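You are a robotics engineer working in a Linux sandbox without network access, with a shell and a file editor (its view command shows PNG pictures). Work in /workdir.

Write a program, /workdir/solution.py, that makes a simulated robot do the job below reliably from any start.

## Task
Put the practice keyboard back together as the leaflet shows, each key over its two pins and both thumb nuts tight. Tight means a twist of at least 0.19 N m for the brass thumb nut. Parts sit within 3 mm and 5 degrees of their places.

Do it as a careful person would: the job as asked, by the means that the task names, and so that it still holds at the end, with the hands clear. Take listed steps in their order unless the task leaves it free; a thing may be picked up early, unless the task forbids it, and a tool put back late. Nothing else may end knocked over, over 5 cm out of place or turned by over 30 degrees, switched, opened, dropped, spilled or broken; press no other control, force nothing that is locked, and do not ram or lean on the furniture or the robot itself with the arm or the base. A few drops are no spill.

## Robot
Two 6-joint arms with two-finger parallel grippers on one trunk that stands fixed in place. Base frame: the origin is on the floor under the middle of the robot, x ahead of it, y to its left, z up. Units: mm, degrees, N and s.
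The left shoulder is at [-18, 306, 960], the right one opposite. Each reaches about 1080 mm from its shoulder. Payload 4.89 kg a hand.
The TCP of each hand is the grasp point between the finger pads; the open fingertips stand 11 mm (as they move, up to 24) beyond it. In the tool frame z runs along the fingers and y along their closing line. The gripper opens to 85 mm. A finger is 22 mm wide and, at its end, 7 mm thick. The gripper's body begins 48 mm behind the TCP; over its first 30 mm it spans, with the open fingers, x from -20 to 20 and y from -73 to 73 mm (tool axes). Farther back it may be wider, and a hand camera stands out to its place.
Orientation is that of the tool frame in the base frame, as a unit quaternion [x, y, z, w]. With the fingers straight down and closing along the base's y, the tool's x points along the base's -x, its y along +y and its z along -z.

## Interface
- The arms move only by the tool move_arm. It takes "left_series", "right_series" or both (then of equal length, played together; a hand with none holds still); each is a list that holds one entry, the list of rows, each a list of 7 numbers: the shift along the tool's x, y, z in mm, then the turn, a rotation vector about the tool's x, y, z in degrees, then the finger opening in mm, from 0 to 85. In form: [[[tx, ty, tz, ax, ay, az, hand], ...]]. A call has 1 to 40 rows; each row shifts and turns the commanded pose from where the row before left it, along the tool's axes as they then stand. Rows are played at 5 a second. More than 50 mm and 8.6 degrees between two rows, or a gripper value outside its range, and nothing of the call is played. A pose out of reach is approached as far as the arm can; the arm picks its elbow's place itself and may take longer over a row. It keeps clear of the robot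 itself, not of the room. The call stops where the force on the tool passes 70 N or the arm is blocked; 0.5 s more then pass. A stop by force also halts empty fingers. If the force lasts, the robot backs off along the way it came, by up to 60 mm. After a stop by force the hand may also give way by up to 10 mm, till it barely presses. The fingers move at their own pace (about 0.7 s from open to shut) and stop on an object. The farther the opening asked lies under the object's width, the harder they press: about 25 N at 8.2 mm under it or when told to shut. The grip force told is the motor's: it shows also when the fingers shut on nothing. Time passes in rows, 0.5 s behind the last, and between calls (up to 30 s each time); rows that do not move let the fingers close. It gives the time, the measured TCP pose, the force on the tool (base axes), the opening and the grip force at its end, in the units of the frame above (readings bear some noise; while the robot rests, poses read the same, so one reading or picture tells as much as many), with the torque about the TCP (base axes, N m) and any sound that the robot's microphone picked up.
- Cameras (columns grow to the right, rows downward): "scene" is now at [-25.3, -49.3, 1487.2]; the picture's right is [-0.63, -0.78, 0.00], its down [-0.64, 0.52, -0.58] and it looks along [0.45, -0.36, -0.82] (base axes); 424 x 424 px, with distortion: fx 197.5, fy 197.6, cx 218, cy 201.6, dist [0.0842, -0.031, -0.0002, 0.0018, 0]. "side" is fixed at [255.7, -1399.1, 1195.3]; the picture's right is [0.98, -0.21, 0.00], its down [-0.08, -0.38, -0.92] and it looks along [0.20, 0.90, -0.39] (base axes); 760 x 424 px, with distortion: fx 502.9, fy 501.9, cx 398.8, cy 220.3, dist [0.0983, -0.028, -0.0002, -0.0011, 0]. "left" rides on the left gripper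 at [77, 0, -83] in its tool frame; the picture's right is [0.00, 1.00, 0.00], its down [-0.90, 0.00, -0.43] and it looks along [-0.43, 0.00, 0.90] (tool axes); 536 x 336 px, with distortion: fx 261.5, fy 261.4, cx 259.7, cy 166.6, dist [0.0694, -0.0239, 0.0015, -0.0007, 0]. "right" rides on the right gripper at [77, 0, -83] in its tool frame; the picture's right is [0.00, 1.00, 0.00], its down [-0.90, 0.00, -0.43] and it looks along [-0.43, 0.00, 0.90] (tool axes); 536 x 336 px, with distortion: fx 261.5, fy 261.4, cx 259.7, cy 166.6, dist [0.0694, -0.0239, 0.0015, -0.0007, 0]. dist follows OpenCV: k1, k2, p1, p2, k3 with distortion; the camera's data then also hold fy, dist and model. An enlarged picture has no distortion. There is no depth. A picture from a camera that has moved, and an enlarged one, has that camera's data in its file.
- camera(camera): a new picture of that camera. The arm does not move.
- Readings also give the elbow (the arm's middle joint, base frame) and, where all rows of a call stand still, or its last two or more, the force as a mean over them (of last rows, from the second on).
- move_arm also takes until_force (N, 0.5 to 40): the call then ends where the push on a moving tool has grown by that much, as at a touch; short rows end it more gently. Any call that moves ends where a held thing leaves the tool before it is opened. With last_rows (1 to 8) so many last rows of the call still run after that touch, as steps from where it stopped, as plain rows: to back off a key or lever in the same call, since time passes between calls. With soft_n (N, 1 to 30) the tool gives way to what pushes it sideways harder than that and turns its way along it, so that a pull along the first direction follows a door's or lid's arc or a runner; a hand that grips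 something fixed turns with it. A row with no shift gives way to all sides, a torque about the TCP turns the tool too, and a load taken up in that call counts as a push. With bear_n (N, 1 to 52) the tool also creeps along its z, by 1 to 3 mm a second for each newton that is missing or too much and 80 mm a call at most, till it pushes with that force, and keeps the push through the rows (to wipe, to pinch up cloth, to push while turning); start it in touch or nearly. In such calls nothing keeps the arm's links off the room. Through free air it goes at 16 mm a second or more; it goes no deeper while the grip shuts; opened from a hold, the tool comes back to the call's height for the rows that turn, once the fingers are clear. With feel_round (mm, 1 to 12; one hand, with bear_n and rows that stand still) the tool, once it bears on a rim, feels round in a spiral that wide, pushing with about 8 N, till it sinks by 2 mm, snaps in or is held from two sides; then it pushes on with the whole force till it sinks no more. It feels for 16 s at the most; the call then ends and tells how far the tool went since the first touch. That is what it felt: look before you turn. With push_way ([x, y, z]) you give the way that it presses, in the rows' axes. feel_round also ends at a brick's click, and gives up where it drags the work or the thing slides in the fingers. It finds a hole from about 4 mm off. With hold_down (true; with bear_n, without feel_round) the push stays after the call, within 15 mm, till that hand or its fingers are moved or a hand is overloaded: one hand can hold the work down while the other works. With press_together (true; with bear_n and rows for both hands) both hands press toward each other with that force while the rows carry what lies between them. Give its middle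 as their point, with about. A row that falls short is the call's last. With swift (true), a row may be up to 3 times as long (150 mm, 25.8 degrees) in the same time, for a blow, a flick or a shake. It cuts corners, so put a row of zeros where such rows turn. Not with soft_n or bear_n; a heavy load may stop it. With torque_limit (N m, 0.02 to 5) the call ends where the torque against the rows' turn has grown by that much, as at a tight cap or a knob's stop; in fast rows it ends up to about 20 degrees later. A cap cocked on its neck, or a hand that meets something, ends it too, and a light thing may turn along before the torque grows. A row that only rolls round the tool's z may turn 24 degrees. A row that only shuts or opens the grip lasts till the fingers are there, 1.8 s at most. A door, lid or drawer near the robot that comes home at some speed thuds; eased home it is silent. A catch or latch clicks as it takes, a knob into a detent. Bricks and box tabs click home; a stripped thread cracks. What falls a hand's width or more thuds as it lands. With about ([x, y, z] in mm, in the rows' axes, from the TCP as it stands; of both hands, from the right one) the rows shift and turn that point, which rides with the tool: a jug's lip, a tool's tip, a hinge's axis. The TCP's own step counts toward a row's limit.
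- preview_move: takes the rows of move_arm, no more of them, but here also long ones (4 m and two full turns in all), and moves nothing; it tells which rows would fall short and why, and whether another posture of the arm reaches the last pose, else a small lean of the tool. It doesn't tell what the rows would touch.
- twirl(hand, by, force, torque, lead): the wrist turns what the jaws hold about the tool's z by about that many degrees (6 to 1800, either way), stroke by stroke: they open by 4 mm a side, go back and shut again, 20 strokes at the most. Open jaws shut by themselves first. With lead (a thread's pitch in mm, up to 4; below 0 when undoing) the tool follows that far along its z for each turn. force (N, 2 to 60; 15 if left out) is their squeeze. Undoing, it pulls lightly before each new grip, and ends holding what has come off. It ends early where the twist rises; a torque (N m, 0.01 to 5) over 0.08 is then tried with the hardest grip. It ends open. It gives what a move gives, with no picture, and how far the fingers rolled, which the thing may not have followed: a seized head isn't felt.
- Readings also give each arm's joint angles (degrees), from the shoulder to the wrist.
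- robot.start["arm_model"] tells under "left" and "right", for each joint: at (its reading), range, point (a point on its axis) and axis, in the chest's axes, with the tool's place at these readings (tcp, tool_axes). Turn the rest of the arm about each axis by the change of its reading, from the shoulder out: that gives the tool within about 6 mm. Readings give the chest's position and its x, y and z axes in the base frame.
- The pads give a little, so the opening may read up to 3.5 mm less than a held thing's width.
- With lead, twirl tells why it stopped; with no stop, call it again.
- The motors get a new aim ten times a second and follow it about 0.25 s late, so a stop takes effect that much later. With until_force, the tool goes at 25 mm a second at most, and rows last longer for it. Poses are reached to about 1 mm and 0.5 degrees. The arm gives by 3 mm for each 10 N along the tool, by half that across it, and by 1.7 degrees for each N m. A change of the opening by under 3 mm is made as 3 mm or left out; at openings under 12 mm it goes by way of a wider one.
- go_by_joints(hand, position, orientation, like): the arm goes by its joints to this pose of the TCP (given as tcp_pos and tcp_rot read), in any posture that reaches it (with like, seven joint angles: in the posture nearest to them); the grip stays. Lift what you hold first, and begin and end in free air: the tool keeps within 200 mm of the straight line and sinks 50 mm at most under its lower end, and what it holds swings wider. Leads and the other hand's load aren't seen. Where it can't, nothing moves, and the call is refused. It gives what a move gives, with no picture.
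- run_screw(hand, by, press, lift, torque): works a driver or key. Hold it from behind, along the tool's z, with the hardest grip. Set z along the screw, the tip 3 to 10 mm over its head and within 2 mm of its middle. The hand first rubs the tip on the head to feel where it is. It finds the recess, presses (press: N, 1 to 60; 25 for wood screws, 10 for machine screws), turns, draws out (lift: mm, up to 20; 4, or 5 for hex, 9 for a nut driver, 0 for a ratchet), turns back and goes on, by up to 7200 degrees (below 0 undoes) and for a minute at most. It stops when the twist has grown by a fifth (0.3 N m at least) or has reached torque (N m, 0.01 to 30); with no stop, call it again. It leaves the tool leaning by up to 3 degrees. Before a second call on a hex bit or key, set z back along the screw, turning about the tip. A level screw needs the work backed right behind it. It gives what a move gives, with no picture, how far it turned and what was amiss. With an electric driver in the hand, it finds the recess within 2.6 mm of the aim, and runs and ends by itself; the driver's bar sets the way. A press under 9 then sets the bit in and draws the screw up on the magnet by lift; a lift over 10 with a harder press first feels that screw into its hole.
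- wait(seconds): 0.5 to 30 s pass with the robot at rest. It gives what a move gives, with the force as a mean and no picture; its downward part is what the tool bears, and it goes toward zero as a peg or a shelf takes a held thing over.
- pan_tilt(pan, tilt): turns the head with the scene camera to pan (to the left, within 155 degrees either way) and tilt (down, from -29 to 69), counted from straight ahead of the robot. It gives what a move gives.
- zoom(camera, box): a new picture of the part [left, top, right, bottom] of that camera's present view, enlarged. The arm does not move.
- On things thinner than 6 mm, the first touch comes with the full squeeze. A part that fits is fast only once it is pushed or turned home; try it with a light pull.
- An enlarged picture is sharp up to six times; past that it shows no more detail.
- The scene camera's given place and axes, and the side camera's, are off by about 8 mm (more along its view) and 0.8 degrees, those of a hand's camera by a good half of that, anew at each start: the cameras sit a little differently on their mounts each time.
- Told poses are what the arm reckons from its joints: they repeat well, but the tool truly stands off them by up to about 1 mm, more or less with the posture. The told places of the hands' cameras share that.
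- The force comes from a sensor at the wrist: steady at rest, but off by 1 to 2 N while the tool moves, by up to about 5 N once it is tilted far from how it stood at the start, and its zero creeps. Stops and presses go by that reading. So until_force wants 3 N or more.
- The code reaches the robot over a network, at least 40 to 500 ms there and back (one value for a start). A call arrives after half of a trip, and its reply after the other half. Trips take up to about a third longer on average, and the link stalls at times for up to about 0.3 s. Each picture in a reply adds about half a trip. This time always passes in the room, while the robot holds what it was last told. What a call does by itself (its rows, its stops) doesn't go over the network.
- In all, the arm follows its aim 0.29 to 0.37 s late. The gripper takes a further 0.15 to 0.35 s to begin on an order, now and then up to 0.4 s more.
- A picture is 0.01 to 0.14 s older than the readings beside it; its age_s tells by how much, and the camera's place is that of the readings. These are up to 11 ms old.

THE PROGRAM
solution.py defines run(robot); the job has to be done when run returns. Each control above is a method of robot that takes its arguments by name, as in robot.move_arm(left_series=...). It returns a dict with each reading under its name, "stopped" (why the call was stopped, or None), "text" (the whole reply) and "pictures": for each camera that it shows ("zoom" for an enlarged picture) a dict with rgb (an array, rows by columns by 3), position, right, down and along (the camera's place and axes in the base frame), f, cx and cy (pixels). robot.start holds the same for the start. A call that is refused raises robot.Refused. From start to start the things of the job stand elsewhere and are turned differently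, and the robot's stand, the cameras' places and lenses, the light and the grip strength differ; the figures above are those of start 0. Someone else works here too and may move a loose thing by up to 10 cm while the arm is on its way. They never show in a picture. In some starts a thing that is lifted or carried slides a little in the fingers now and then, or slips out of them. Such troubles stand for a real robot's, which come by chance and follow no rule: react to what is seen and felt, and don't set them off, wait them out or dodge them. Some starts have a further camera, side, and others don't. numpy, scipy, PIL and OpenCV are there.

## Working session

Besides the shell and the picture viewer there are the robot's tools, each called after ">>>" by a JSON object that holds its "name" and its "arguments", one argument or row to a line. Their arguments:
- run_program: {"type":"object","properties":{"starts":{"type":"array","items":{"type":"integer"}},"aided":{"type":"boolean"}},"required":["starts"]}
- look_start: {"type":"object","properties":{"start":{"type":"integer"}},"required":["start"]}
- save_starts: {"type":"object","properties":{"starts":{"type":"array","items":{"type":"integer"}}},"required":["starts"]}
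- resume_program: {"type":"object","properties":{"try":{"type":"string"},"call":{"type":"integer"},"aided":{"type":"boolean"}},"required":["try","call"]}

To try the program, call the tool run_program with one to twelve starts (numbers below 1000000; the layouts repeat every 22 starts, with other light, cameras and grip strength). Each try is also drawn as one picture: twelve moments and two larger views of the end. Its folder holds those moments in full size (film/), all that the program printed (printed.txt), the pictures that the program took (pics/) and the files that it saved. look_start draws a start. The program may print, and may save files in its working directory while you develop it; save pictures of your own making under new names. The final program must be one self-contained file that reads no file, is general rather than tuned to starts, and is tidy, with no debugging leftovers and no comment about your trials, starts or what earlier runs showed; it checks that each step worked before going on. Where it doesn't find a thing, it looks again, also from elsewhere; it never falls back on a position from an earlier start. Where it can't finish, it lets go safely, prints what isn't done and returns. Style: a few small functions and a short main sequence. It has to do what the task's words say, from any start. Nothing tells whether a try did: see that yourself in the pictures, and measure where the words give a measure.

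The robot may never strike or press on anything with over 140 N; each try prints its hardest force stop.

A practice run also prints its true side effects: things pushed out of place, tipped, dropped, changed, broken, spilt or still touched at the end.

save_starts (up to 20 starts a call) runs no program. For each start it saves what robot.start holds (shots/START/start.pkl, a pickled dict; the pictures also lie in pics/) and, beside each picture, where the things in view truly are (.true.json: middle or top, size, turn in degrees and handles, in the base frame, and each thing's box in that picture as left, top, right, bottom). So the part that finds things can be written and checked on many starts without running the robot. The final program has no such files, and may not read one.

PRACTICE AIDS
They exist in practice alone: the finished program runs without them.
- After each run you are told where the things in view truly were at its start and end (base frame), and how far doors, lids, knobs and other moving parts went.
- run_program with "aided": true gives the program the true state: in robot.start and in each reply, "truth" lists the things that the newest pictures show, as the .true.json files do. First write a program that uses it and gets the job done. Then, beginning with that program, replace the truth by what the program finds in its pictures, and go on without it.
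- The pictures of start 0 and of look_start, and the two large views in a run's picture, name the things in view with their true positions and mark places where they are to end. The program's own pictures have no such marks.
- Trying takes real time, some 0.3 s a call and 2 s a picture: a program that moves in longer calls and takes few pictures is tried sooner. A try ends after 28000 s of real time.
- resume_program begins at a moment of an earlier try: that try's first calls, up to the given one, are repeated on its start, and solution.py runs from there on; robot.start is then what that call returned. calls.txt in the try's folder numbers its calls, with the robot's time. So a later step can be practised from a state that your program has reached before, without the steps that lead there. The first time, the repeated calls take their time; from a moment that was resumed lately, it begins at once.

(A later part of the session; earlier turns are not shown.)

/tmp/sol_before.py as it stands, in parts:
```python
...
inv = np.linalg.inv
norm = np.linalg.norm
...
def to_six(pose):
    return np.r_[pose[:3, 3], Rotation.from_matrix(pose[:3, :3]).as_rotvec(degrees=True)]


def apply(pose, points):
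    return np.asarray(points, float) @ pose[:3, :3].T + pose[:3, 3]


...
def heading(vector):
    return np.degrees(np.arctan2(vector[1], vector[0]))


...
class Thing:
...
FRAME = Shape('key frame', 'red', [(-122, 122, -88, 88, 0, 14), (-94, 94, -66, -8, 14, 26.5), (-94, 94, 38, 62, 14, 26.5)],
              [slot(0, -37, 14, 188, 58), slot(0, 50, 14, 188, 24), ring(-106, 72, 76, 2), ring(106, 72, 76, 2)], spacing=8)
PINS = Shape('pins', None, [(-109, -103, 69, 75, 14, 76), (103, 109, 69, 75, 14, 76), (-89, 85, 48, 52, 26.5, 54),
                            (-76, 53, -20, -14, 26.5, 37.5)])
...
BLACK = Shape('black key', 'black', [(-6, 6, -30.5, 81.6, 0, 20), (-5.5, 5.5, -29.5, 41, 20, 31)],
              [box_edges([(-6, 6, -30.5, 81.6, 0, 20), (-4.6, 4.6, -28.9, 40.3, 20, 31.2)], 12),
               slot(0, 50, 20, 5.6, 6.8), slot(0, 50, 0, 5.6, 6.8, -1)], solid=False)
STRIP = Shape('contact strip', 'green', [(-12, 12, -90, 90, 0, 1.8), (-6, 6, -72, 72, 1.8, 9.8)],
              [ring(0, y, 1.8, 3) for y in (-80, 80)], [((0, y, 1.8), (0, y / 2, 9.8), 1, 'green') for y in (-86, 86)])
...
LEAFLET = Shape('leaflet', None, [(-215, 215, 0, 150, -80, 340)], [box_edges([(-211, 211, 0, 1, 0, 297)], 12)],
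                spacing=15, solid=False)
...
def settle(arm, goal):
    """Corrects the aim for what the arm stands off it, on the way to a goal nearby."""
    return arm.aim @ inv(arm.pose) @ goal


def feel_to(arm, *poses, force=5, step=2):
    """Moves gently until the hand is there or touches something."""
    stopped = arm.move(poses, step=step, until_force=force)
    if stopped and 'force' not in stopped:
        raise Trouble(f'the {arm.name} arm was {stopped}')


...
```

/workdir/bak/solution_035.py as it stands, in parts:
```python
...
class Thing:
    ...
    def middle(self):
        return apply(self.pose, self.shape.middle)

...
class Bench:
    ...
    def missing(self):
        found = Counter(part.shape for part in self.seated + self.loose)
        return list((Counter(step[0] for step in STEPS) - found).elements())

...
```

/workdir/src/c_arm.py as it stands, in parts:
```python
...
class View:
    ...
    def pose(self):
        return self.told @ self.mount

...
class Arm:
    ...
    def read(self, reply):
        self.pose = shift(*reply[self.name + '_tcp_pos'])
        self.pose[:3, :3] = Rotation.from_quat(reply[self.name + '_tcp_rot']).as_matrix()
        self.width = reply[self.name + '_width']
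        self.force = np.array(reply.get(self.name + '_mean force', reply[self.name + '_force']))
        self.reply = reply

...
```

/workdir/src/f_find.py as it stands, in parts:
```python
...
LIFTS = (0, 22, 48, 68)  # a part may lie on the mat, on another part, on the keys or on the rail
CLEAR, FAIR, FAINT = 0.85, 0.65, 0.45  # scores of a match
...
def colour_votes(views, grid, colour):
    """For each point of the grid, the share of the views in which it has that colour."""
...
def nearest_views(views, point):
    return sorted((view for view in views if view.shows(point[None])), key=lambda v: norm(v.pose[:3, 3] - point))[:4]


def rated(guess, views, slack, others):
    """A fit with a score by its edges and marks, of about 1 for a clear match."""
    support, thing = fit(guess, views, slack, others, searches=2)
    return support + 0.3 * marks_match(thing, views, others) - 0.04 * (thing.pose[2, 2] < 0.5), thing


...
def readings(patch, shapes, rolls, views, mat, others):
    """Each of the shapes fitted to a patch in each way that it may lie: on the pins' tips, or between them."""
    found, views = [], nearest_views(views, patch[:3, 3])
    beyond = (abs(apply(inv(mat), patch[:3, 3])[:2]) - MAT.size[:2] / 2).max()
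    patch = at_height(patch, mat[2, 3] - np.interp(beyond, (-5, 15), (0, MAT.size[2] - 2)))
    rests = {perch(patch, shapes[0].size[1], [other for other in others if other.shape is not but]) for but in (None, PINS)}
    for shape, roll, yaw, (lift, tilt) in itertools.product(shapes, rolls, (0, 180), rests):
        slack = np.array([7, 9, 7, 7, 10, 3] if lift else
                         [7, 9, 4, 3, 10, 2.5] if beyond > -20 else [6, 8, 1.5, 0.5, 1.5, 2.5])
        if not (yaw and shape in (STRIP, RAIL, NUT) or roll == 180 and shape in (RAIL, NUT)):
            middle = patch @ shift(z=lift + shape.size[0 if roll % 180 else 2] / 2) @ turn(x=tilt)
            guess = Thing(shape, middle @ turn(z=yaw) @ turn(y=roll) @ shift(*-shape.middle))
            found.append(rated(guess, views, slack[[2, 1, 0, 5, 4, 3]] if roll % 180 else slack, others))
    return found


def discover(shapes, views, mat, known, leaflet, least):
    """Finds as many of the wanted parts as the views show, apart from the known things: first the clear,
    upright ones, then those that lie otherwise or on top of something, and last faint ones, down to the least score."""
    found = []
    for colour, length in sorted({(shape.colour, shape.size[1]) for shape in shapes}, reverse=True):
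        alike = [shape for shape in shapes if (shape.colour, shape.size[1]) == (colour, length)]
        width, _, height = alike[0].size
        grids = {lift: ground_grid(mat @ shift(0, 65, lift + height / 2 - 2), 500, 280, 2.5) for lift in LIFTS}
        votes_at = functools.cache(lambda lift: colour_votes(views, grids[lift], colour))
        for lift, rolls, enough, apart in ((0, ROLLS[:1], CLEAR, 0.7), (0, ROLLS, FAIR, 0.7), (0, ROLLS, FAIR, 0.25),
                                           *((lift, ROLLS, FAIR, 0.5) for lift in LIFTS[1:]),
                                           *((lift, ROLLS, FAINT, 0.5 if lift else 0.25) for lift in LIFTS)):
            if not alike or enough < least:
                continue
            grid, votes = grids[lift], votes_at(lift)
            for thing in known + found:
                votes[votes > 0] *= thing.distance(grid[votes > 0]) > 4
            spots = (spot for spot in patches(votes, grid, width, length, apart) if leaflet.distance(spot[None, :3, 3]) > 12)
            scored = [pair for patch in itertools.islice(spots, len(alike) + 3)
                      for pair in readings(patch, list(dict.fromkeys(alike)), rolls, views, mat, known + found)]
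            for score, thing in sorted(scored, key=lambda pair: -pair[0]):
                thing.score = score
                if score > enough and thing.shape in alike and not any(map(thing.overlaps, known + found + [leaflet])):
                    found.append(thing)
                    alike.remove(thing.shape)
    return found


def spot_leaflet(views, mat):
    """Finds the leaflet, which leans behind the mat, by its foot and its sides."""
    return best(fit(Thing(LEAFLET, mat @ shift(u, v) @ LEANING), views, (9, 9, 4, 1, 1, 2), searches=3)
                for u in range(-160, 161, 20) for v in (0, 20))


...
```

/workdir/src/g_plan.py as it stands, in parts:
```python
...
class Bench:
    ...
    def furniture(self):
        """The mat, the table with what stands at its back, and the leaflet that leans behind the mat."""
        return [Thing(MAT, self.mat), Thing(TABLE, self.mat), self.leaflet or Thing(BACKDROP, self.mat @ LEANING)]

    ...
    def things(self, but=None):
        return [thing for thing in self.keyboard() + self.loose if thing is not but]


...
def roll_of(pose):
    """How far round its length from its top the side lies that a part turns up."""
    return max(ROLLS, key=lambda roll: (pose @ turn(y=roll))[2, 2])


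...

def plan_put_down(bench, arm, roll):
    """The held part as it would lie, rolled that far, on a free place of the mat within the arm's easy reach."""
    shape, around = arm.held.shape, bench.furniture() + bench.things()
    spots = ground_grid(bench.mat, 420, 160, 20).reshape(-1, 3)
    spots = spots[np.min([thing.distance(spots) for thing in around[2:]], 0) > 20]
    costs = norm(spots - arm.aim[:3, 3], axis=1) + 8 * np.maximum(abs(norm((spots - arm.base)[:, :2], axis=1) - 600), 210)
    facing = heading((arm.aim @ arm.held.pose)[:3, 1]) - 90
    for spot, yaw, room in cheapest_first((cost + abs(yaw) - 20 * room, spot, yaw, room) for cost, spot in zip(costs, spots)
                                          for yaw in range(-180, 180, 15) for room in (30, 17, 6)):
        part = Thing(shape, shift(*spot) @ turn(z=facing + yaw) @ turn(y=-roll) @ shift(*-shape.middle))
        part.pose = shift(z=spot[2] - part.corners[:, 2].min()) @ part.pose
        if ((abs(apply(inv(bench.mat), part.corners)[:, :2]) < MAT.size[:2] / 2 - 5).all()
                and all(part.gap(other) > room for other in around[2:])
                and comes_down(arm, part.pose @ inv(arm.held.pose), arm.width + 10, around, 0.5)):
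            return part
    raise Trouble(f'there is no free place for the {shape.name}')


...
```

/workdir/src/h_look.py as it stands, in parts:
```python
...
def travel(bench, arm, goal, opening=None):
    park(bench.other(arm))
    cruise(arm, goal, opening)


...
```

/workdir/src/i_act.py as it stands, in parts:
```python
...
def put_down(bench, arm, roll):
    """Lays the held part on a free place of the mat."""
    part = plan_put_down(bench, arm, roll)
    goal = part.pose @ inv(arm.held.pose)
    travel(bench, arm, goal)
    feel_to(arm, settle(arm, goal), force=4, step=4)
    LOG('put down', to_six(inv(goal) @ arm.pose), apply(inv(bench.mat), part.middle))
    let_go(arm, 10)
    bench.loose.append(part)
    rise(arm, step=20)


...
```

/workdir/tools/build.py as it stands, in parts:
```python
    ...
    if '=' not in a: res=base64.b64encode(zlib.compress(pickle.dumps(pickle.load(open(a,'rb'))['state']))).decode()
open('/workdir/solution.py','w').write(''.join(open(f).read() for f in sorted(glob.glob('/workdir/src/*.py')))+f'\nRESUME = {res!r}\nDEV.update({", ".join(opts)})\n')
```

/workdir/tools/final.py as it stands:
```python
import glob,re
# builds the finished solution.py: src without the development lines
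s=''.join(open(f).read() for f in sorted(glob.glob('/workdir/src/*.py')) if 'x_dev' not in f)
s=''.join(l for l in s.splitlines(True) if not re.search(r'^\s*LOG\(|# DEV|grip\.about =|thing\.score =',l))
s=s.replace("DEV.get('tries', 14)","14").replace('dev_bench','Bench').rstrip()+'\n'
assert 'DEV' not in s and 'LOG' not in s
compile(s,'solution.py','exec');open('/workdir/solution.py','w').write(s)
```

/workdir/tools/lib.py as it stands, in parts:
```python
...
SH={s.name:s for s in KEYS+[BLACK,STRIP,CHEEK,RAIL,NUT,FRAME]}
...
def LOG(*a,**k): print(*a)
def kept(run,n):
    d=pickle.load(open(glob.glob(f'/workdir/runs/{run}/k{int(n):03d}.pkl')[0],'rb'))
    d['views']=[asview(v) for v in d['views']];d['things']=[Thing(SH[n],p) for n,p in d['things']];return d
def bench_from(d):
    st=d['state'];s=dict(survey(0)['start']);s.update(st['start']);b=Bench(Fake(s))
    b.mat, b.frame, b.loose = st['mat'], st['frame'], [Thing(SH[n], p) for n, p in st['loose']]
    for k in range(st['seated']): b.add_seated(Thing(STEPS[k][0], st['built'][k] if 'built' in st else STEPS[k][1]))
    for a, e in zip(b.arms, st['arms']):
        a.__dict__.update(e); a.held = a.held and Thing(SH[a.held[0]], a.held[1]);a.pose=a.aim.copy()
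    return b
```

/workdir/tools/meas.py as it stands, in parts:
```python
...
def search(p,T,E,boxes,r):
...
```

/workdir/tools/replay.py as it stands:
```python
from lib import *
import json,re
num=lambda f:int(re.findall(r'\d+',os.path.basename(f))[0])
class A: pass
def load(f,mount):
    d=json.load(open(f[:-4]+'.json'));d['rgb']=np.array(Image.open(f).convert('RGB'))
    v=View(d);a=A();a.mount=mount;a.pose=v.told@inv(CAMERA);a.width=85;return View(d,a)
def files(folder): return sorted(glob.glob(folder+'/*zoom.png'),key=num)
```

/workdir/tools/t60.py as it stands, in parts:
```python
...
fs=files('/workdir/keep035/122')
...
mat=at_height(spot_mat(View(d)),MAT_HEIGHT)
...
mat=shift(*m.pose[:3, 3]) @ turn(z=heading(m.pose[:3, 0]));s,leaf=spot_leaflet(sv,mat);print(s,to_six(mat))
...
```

```bash
cd /workdir && grep -H -B1 "put down" runs/*/log.txt | grep -B1 -E "put down \[ *[-0-9.]+ +[-0-9.]+ +-([0-9]{2}|[6-9])\." | cut -c1-220; grep -h "stock" runs/0{25,29,33,34}*/log.txt | wc -l
```

```text
runs/019_start0/log.txt-[486|933|1105]    ! move_arm stopped in row 11 (right hand): the force on the tool changed by as much as was asked; the commanded []
runs/019_start0/log.txt:[486|933|1105] put down [  0.44  -0.59 -62.57  -0.08   0.14  -0.14] [60. -0.  6.]
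--
runs/019_start0/log.txt-[520|989|1199]    ! move_arm stopped in row 14 (right hand): the force on the tool changed by as much as was asked; the commanded []
runs/019_start0/log.txt:[520|989|1199] put down [ -0.14   0.08 -50.17   0.22  -0.06   0.21] [ 80. -20.   6.]
--
runs/019_start12/log.txt-[574|1386|1674]    ! move_arm stopped in row 13 (right hand): the force on the tool changed by as much as was asked; the commanded []
runs/019_start12/log.txt:[574|1386|1674] put down [ -1.68   0.71 -50.84   0.11   0.02  -0.05] [-60.  60.   6.]
--
runs/019_start12/log.txt-[612|1464|1785]    ! move_arm stopped in row 12 (right hand): the force on the tool changed by as much as was asked; the commanded []
runs/019_start12/log.txt:[612|1464|1785] put down [ -0.04  -0.24 -59.94   0.11   0.02   0.1 ] [-80. -40.   6.]
--
runs/019_start13/log.txt-[421|812|990]    ! move_arm stopped in row 15 (right hand): the force on the tool changed by as much as was asked; the commanded []
runs/019_start13/log.txt:[421|812|990] put down [  0.31  -1.13 -48.53  -0.04   0.16   0.1 ] [ 180.  -160.    15.5]
--
runs/019_start13/log.txt-[452|864|1069]    ! move_arm stopped in row 14 (right hand): the force on the tool changed by as much as was asked; the commanded []
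runs/019_start13/log.txt:[452|864|1069] put down [ -0.73   0.14 -48.73  -0.06   0.15   0.07] [180.  -60.   15.5]
--
runs/019_start13/log.txt-[483|923|1162]    ! move_arm stopped in row 14 (right hand): the force on the tool changed by as much as was asked; the commanded []
runs/019_start13/log.txt:[483|923|1162] put down [ -1.29   0.13 -49.43  -0.17   0.19  -0.04] [180.  -60.   15.5]
--
runs/019_start14/log.txt-[357|748|841]    ! move_arm stopped in row 24 (left hand): the force on the tool changed by as much as was asked; the commanded  []
runs/019_start14/log.txt:[357|748|841] put down [ 0.48 -1.06 -6.07 -0.28 -0.23  0.14] [-220. -100.   10.]
--
runs/021_start47/log.txt-[1097|1877|5290]    ! move_arm stopped in row 25 (right hand): the force on the tool changed by as much as was asked; the commanded []
runs/021_start47/log.txt:[1097|1877|5290] put down [-1.79  0.85 -8.07  0.11  0.11  0.31] [180.  -40.   15.5]
--
runs/021_start57/log.txt-[418|922|1316]    ! move_arm stopped in row 24 (left hand): the force on the tool changed by as much as was asked; the commanded  []
runs/021_start57/log.txt:[418|922|1316] put down [ 1.41  0.88 -6.01 -0.11 -0.04 -0.05] [ -60. -100.   17.]
186
```

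```bash
cd /workdir && rm -rf bak/v9 && cp -r src bak/v9 && cat > tools/e1.py <<'EOF'
import glob
def sub(a,b):
    hits=[f for f in glob.glob('/workdir/src/*.py') if a in open(f).read()]
    assert len(hits)==1,(a,hits)
    s=open(hits[0]).read(); assert s.count(a)==1
    open(hits[0],'w').write(s.replace(a,b))
sub("""        votes_at = functools.cache(lambda lift: colour_votes(views, grids[lift], colour))
""","""        votes_at, scored = functools.cache(lambda lift: colour_votes(views, grids[lift], colour)), []
""")
sub("""            scored = [pair for patch in itertools.islice(spots, len(alike) + 3)
                      for pair in""","""            scored += [pair for patch in itertools.islice(spots, len(alike) + 3)
                       for pair in""")
sub('''    """Each of the shapes fitted to a patch in each way that it may lie: on the pins' tips, or between them."""
    found, views = [], nearest_views(views, patch[:3, 3])
''','''    """Each of the shapes fitted to a patch in each way that it may lie: on the pins' tips or between them,
    or, with a lower score, on something that it hides."""
    found, views = [], nearest_views(views, patch[:3, 3])
    afloat = patch[2, 3] - mat[2, 3] - shapes[0].size[2] / 2
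''')
sub('''    for shape, roll, yaw, (lift, tilt) in itertools.product(shapes, rolls, (0, 180), rests):
''','''    unseen = {(afloat, 0)} if afloat > max(rests)[0] + 12 else set()
    for shape, roll, yaw, (lift, tilt) in itertools.product(shapes, rolls, (0, 180), rests | unseen):
''')
sub('''            found.append(rated(guess, views, slack[[2, 1, 0, 5, 4, 3]] if roll % 180 else slack, others))
''','''            score, thing = rated(guess, views, slack[[2, 1, 0, 5, 4, 3]] if roll % 180 else slack, others)
            found.append((score - 0.2 * ((lift, tilt) in unseen), thing))
''')
sub('''def plan_put_down(bench, arm, roll):''','''def plan_put_down(bench, arm, roll, taken):''')
sub('''    shape, around = arm.held.shape, bench.furniture() + bench.things()
    spots''','''    shape, around = arm.held.shape, bench.furniture() + bench.things() + taken
    spots''')
sub('''    """Lays the held part on a free place of the mat."""
    part = plan_put_down(bench, arm, roll)
    goal = part.pose @ inv(arm.held.pose)
    travel(bench, arm, goal)
    feel_to(arm, settle(arm, goal), force=4, step=4)
    LOG('put down', to_six(inv(goal) @ arm.pose), apply(inv(bench.mat), part.middle))
''','''    """Lays the held part on a free place of the mat. Where it touches down too early, it tries another place."""
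    taken = []
    for _ in range(3):
        part = plan_put_down(bench, arm, roll, taken)
        goal = part.pose @ inv(arm.held.pose)
        travel(bench, arm, goal)
        feel_to(arm, settle(arm, goal), force=4, step=4)
        LOG('put down', to_six(inv(goal) @ arm.pose), apply(inv(bench.mat), part.middle))
        if arm.pose[2, 3] < goal[2, 3] + 8:
            break
        taken.append(part)
''')
EOF
python tools/e1.py && cd tools && python t60.py | tail -7 && cat > t62.py <<'EOF'
from replay import *
S=pickle.load(open('/workdir/keep035/122/state.pkl','rb'));fs=files('/workdir/keep035/122')
views=[load(f,S['L'] if 9<=k<16 else S['R']) for k,f in enumerate(fs[:42])];mat=S['mat'];leaf=Thing(LEAFLET,S['leaf'])
known=[Thing(FRAME,S['frame']),Thing(PINS,S['frame'])]+[Thing(SH[n],p) for n,p in S['found'] if n!='contact strip']
known=[t for t in known if norm(t.middle-(806,-268,775))>10];print(len(known))
for vs,least in ((views[27:30],FAIR),(views[27:39],FAINT)):
    t0=time.time()
    for t in discover([STRIP,BLACK],vs,mat,known,leaf,least): print(least,t.shape.name,round(t.score,2),t.middle,heading(t.pose[:3,0]).round(),roll_of(t.pose),time.time()-t0)
EOF
python t62.py
```

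```text
thumb nut 0.66 [1005.04 -436.6   763.4 ] -45.0 0
thumb nut 0.66 [ 800.39 -200.57  764.63] 47.0 0
black key 0.65 [ 836.24 -335.62  773.71] 149.0 0
black key 0.63 [ 905.98 -519.4   773.55] 95.0 0
black key 0.62 [ 886.78 -421.62  773.19] -45.0 0
black key 0.58 [ 806.88 -268.94  774.35] -50.0 0
black key 0.57 [ 852.5  -387.84  773.89] -45.0 0
19
0.65 contact strip 0.72 [ 818.29 -258.44  795.12] 122.0 0 7.028144121170044
0.45 contact strip 0.74 [ 818.53 -258.45  794.86] 122.0 0 16.846067428588867
```

```bash
cd /workdir/tools && cat > t63.py <<'EOF'
import os;os.environ['OMP_NUM_THREADS']=os.environ['OPENBLAS_NUM_THREADS']='1'
from lib import *
import re
cv2.setNumThreads(1)
part=int(sys.argv[1]);jobs=[]
for f in sorted(sum((glob.glob(f'/workdir/runs/0{n}_*/log.txt') for n in (29,33,34,25)),[]),reverse=True):
    sought=None;c=0
    for l in open(f):
        m=re.search(r'\] sought (\d+)',l)
        if m: sought=int(m[1])
        m=re.search(r'\] stock (\d+) #(\d+)',l)
        if m and sought and c<6: jobs.append((f.split('/')[-2],int(m[2]),sought,int(m[1])));c+=1
print(len(jobs),'jobs',flush=True)
leafs={}
for run,k,sought,have in jobs[part::2]:
    d=kept(run,k);b=bench_from(d);st=d['state'];n=sought-(19-have);old=b.loose[len(b.loose)-n:];b.loose=b.loose[:len(b.loose)-n]
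    if st.get('leaflet') is not None: b.leaflet=Thing(LEAFLET,st['leaflet'])
    t0=time.time();new=discover(b.missing(),d['views'],b.mat,b.things(),b.furniture()[2],FAINT if len(d['views'])>3 else FAIR)
    same=lambda a,c:a.shape is c.shape and norm(a.middle-c.middle)<5 and (roll_of(a.pose)==roll_of(c.pose))
    txt=lambda t:(t.shape.name,round(float(getattr(t,'score',0)),2),t.middle.round().astype(int).tolist(),roll_of(t.pose))
    lost=[txt(t) for t in old if not any(same(t,u) for u in new)];won=[txt(t) for t in new if not any(same(t,u) for u in old)]
    print('DIFF' if lost or won else 'same',run,k,len(d['views']),sought,round(time.time()-t0),'old:',lost,'new:',won,flush=True)
EOF
python t63.py 0 > /tmp/r0.txt 2>&1 & python t63.py 1 > /tmp/r1.txt 2>&1; wait; cat /tmp/r0.txt /tmp/r1.txt | grep -v ^same; cat /tmp/r?.txt | grep -c ^same
```

```text
93 jobs
DIFF 033_start77 1 10 19 19 old: [('purple dot key', 0.0, [846, 98, 767], 0)] new: [('purple dot key', 0.53, [529, 246, 788], 180)]
DIFF 033_start77 57 3 1 4 old: [('purple dot key', 0.0, [839, 103, 763], 90)] new: [('purple dot key', 0.71, [828, -145, 761], 90)]
DIFF 033_start74 1 10 19 15 old: [('rail', 0.0, [431, 271, 770], 90)] new: [('rail', 0.64, [425, 267, 761], -90)]
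DIFF 033_start72 1 10 19 32 old: [('orange dot key', 0.0, [653, -361, 769], 0)] new: [('orange dot key', 0.67, [683, -681, 765], -90)]
DIFF 029_start85 1 10 19 18 old: [('orange dot key', 0.0, [663, -357, 766], 0)] new: [('orange dot key', 0.71, [627, -707, 765], -90)]
DIFF 029_start69 1 10 19 22 old: [('orange dot key', 0.0, [636, -406, 768], 0), ('cheek block', 0.0, [617, -302, 777], 0)] new: [('orange dot key', 0.68, [631, -554, 767], -90), ('cheek block', 0.69, [448, -1008, 787], 0)]
DIFF 025_start64 1 10 19 23 old: [('purple dot key', 0.0, [620, 89, 769], 0)] new: [('purple dot key', 0.64, [631, -176, 770], 90)]
DIFF 025_start63 1 10 19 20 old: [('orange dot key', 0.0, [663, -357, 766], 0)] new: [('orange dot key', 0.6, [325, -218, 768], -90)]
DIFF 025_start60 1 10 19 31 old: [('teal dot key', 0.0, [620, 260, 769], 0)] new: [('teal dot key', 0.56, [806, -475, 762], -90)]
93 jobs
DIFF 033_start90 1 10 19 11 old: [('cheek block', 0.0, [426, 312, 761], -90)] new: [('cheek block', 0.77, [426, 312, 761], 90)]
DIFF 033_start87 1 10 19 32 old: [('teal dot key', 0.0, [703, 169, 766], 0), ('contact strip', 0.0, [947, -381, 764], 0), ('cheek block', 0.0, [636, 197, 775], 0)] new: [('teal dot key', 0.48, [966, -403, 767], 180), ('contact strip', 0.59, [931, -388, 778], 180), ('cheek block', 0.6, [641, 163, 780], 0)]
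DIFF 033_start79 1 10 19 21 old: [('cheek block', 0.0, [631, 373, 767], 0)] new: [('cheek block', 0.64, [613, 353, 772], 90)]
DIFF 033_start66 1 10 19 35 old: [('orange dot key', 0.0, [662, -280, 770], 0)] new: [('orange dot key', 0.58, [674, -604, 777], 90)]
DIFF 029_start86 1 10 19 19 old: [('purple dot key', 0.0, [620, 88, 769], 0)] new: [('purple dot key', 0.64, [630, -140, 771], 90)]
DIFF 029_start82 1 10 19 22 old: [('teal dot key', 0.0, [622, 259, 770], 0)] new: [('teal dot key', 0.58, [764, 117, 775], 90)]
DIFF 029_start78 1 10 19 26 old: [('purple dot key', 0.0, [717, 151, 769], 0)] new: []
DIFF 029_start75 1 10 19 19 old: [('teal dot key', 0.0, [384, 181, 760], 90)] new: [('teal dot key', 0.63, [443, 92, 792], -90)]
DIFF 025_start65 1 10 19 39 old: [('teal dot key', 0.0, [703, 168, 766], 0), ('cheek block', 0.0, [636, 196, 775], 0)] new: [('teal dot key', 0.62, [830, -572, 765], 90), ('cheek block', 0.56, [650, -320, 797], -90)]
DIFF 025_start55 1 10 19 29 old: [('purple dot key', 0.0, [847, 99, 766], 0)] new: []
DIFF 025_start52 1 10 19 15 old: [('rail', 0.0, [434, 279, 761], -90), ('cheek block', 0.0, [504, 243, 776], 0)] new: [('rail', 0.55, [501, 207, 763], 0), ('cheek block', 1.04, [516, 228, 776], 0)]
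73
```

```bash
cd /workdir/tools && cat /tmp/r?.txt | grep ^DIFF | awk '{print $2,$3}' > /tmp/diffs.txt && python - <<'EOF'
s=open('t63.py').read()
s=s.replace("    t0=time.time();new","    else: b.leaflet=spot_leaflet(kept(run,1)['views'],b.mat)[1]\n    t0=time.time();new")
s=s.replace("print(len(jobs)","if len(sys.argv)>2: jobs=[j for j in jobs if f'{j[0]} {j[1]}\\n' in open('/tmp/diffs.txt').readlines()]\nprint(len(jobs)")
open('t63.py','w').write(s)
EOF
python t63.py 0 d > /tmp/q0.txt 2>&1 & python t63.py 1 d > /tmp/q1.txt 2>&1; wait; cat /tmp/q0.txt /tmp/q1.txt | grep -v ^same; cat /tmp/q?.txt | grep -c ^same
```

```text
20 jobs
DIFF 033_start90 1 10 19 11 old: [('cheek block', 0.0, [426, 312, 761], -90)] new: [('cheek block', 0.77, [426, 312, 761], 90)]
DIFF 029_start75 1 10 19 19 old: [('teal dot key', 0.0, [384, 181, 760], 90)] new: [('teal dot key', 0.63, [443, 92, 792], -90)]
20 jobs
DIFF 033_start74 1 10 19 11 old: [('rail', 0.0, [431, 271, 770], 90)] new: [('rail', 1.03, [1063, -181, 764], 0)]
DIFF 025_start52 1 10 19 13 old: [('rail', 0.0, [434, 279, 761], -90), ('cheek block', 0.0, [504, 243, 776], 0)] new: [('rail', 1.04, [1064, -181, 765], 0), ('cheek block', 1.05, [516, 228, 776], 0)]
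16
```

```bash
cd /workdir && head -6 tools/e1.py > /tmp/e.py && cat >> /tmp/e.py <<'EOF'
sub("""        votes_at, scored = functools.cache(lambda lift: colour_votes(views, grids[lift], colour)), []
""","""        votes_at = functools.cache(lambda lift: colour_votes(views, grids[lift], colour))
        scored = {lift: [] for lift in LIFTS}
""")
sub("""            scored += [pair for patch in itertools.islice(spots, len(alike) + 3)
                       for pair in""","""            scored[lift] += [pair for patch in itertools.islice(spots, len(alike) + 3)
                             for pair in""")
sub("in sorted(scored, key=lambda pair: -pair[0])","in sorted(scored[lift], key=lambda pair: -pair[0])")
EOF
python /tmp/e.py && cd tools && (python t63.py 0 > /tmp/r0.txt 2>&1 & python t63.py 1 > /tmp/r1.txt 2>&1; wait); cat /tmp/r0.txt /tmp/r1.txt | grep -v ^same; cat /tmp/r?.txt | grep -c ^same
```

```text
93 jobs
DIFF 033_start74 1 10 19 10 old: [('rail', 0.0, [431, 271, 770], 90)] new: [('rail', 1.03, [1063, -181, 764], 0)]
93 jobs
DIFF 033_start90 1 10 19 11 old: [('cheek block', 0.0, [426, 312, 761], -90)] new: [('cheek block', 0.77, [426, 312, 761], 90)]
DIFF 033_start74 143 12 1 1 old: [] new: [('rail', 1.01, [1064, -181, 764], 0)]
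DIFF 033_start74 147 3 1 1 old: [] new: [('rail', 0.74, [1069, -181, 760], 0)]
DIFF 025_start52 1 10 19 12 old: [('rail', 0.0, [434, 279, 761], -90), ('cheek block', 0.0, [504, 243, 776], 0)] new: [('rail', 1.04, [1064, -181, 765], 0), ('cheek block', 1.05, [516, 228, 776], 0)]
DIFF 025_start52 122 12 1 1 old: [] new: [('rail', 1.04, [1064, -181, 765], 0)]
87
```

```bash
cd /workdir/tools && python t60.py | tail -5 && python t62.py; cd .. && python tools/final.py && diff bak/solution_035.py solution.py; awk 'length>125{print FNR": "length}' solution.py
```

```text
black key 0.65 [ 836.24 -335.62  773.71] 149.0 0
black key 0.63 [ 905.99 -519.42  773.54] 95.0 0
black key 0.62 [ 886.78 -421.62  773.19] -45.0 0
black key 0.58 [ 806.88 -268.94  774.35] -50.0 0
black key 0.57 [ 852.5  -387.84  773.89] -45.0 0
19
0.65 contact strip 0.72 [ 818.29 -258.44  795.12] 122.0 0 7.2477126121521
0.45 contact strip 0.74 [ 818.53 -258.45  794.86] 122.0 0 16.961868286132812
671c671,672
<     """Each of the shapes fitted to a patch in each way that it may lie: on the pins' tips, or between them."""
---
>     """Each of the shapes fitted to a patch in each way that it may lie: on the pins' tips or between them,
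>     or, with a lower score, on something that it hides."""
672a674
>     afloat = patch[2, 3] - mat[2, 3] - shapes[0].size[2] / 2
676c678,679
<     for shape, roll, yaw, (lift, tilt) in itertools.product(shapes, rolls, (0, 180), rests):
---
>     unseen = {(afloat, 0)} if afloat > max(rests)[0] + 12 else set()
>     for shape, roll, yaw, (lift, tilt) in itertools.product(shapes, rolls, (0, 180), rests | unseen):
682c685,686
<             found.append(rated(guess, views, slack[[2, 1, 0, 5, 4, 3]] if roll % 180 else slack, others))
---
>             score, thing = rated(guess, views, slack[[2, 1, 0, 5, 4, 3]] if roll % 180 else slack, others)
>             found.append((score - 0.2 * ((lift, tilt) in unseen), thing))
694a699
>         scored = {lift: [] for lift in LIFTS}
704,706c709,711
<             scored = [pair for patch in itertools.islice(spots, len(alike) + 3)
<                       for pair in readings(patch, list(dict.fromkeys(alike)), rolls, views, mat, known + found)]
<             for score, thing in sorted(scored, key=lambda pair: -pair[0]):
---
>             scored[lift] += [pair for patch in itertools.islice(spots, len(alike) + 3)
>                              for pair in readings(patch, list(dict.fromkeys(alike)), rolls, views, mat, known + found)]
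>             for score, thing in sorted(scored[lift], key=lambda pair: -pair[0]):
911c916
< def plan_put_down(bench, arm, roll):
---
> def plan_put_down(bench, arm, roll, taken):
913c918
<     shape, around = arm.held.shape, bench.furniture() + bench.things()
---
>     shape, around = arm.held.shape, bench.furniture() + bench.things() + taken
1232,1236c1237,1246
<     """Lays the held part on a free place of the mat."""
<     part = plan_put_down(bench, arm, roll)
<     goal = part.pose @ inv(arm.held.pose)
<     travel(bench, arm, goal)
<     feel_to(arm, settle(arm, goal), force=4, step=4)
---
>     """Lays the held part on a free place of the mat. Where it touches down too early, it tries another place."""
>     taken = []
>     for _ in range(3):
>         part = plan_put_down(bench, arm, roll, taken)
>         goal = part.pose @ inv(arm.held.pose)
>         travel(bench, arm, goal)
>         feel_to(arm, settle(arm, goal), force=4, step=4)
>         if arm.pose[2, 3] < goal[2, 3] + 8:
>             break
>         taken.append(part)
```

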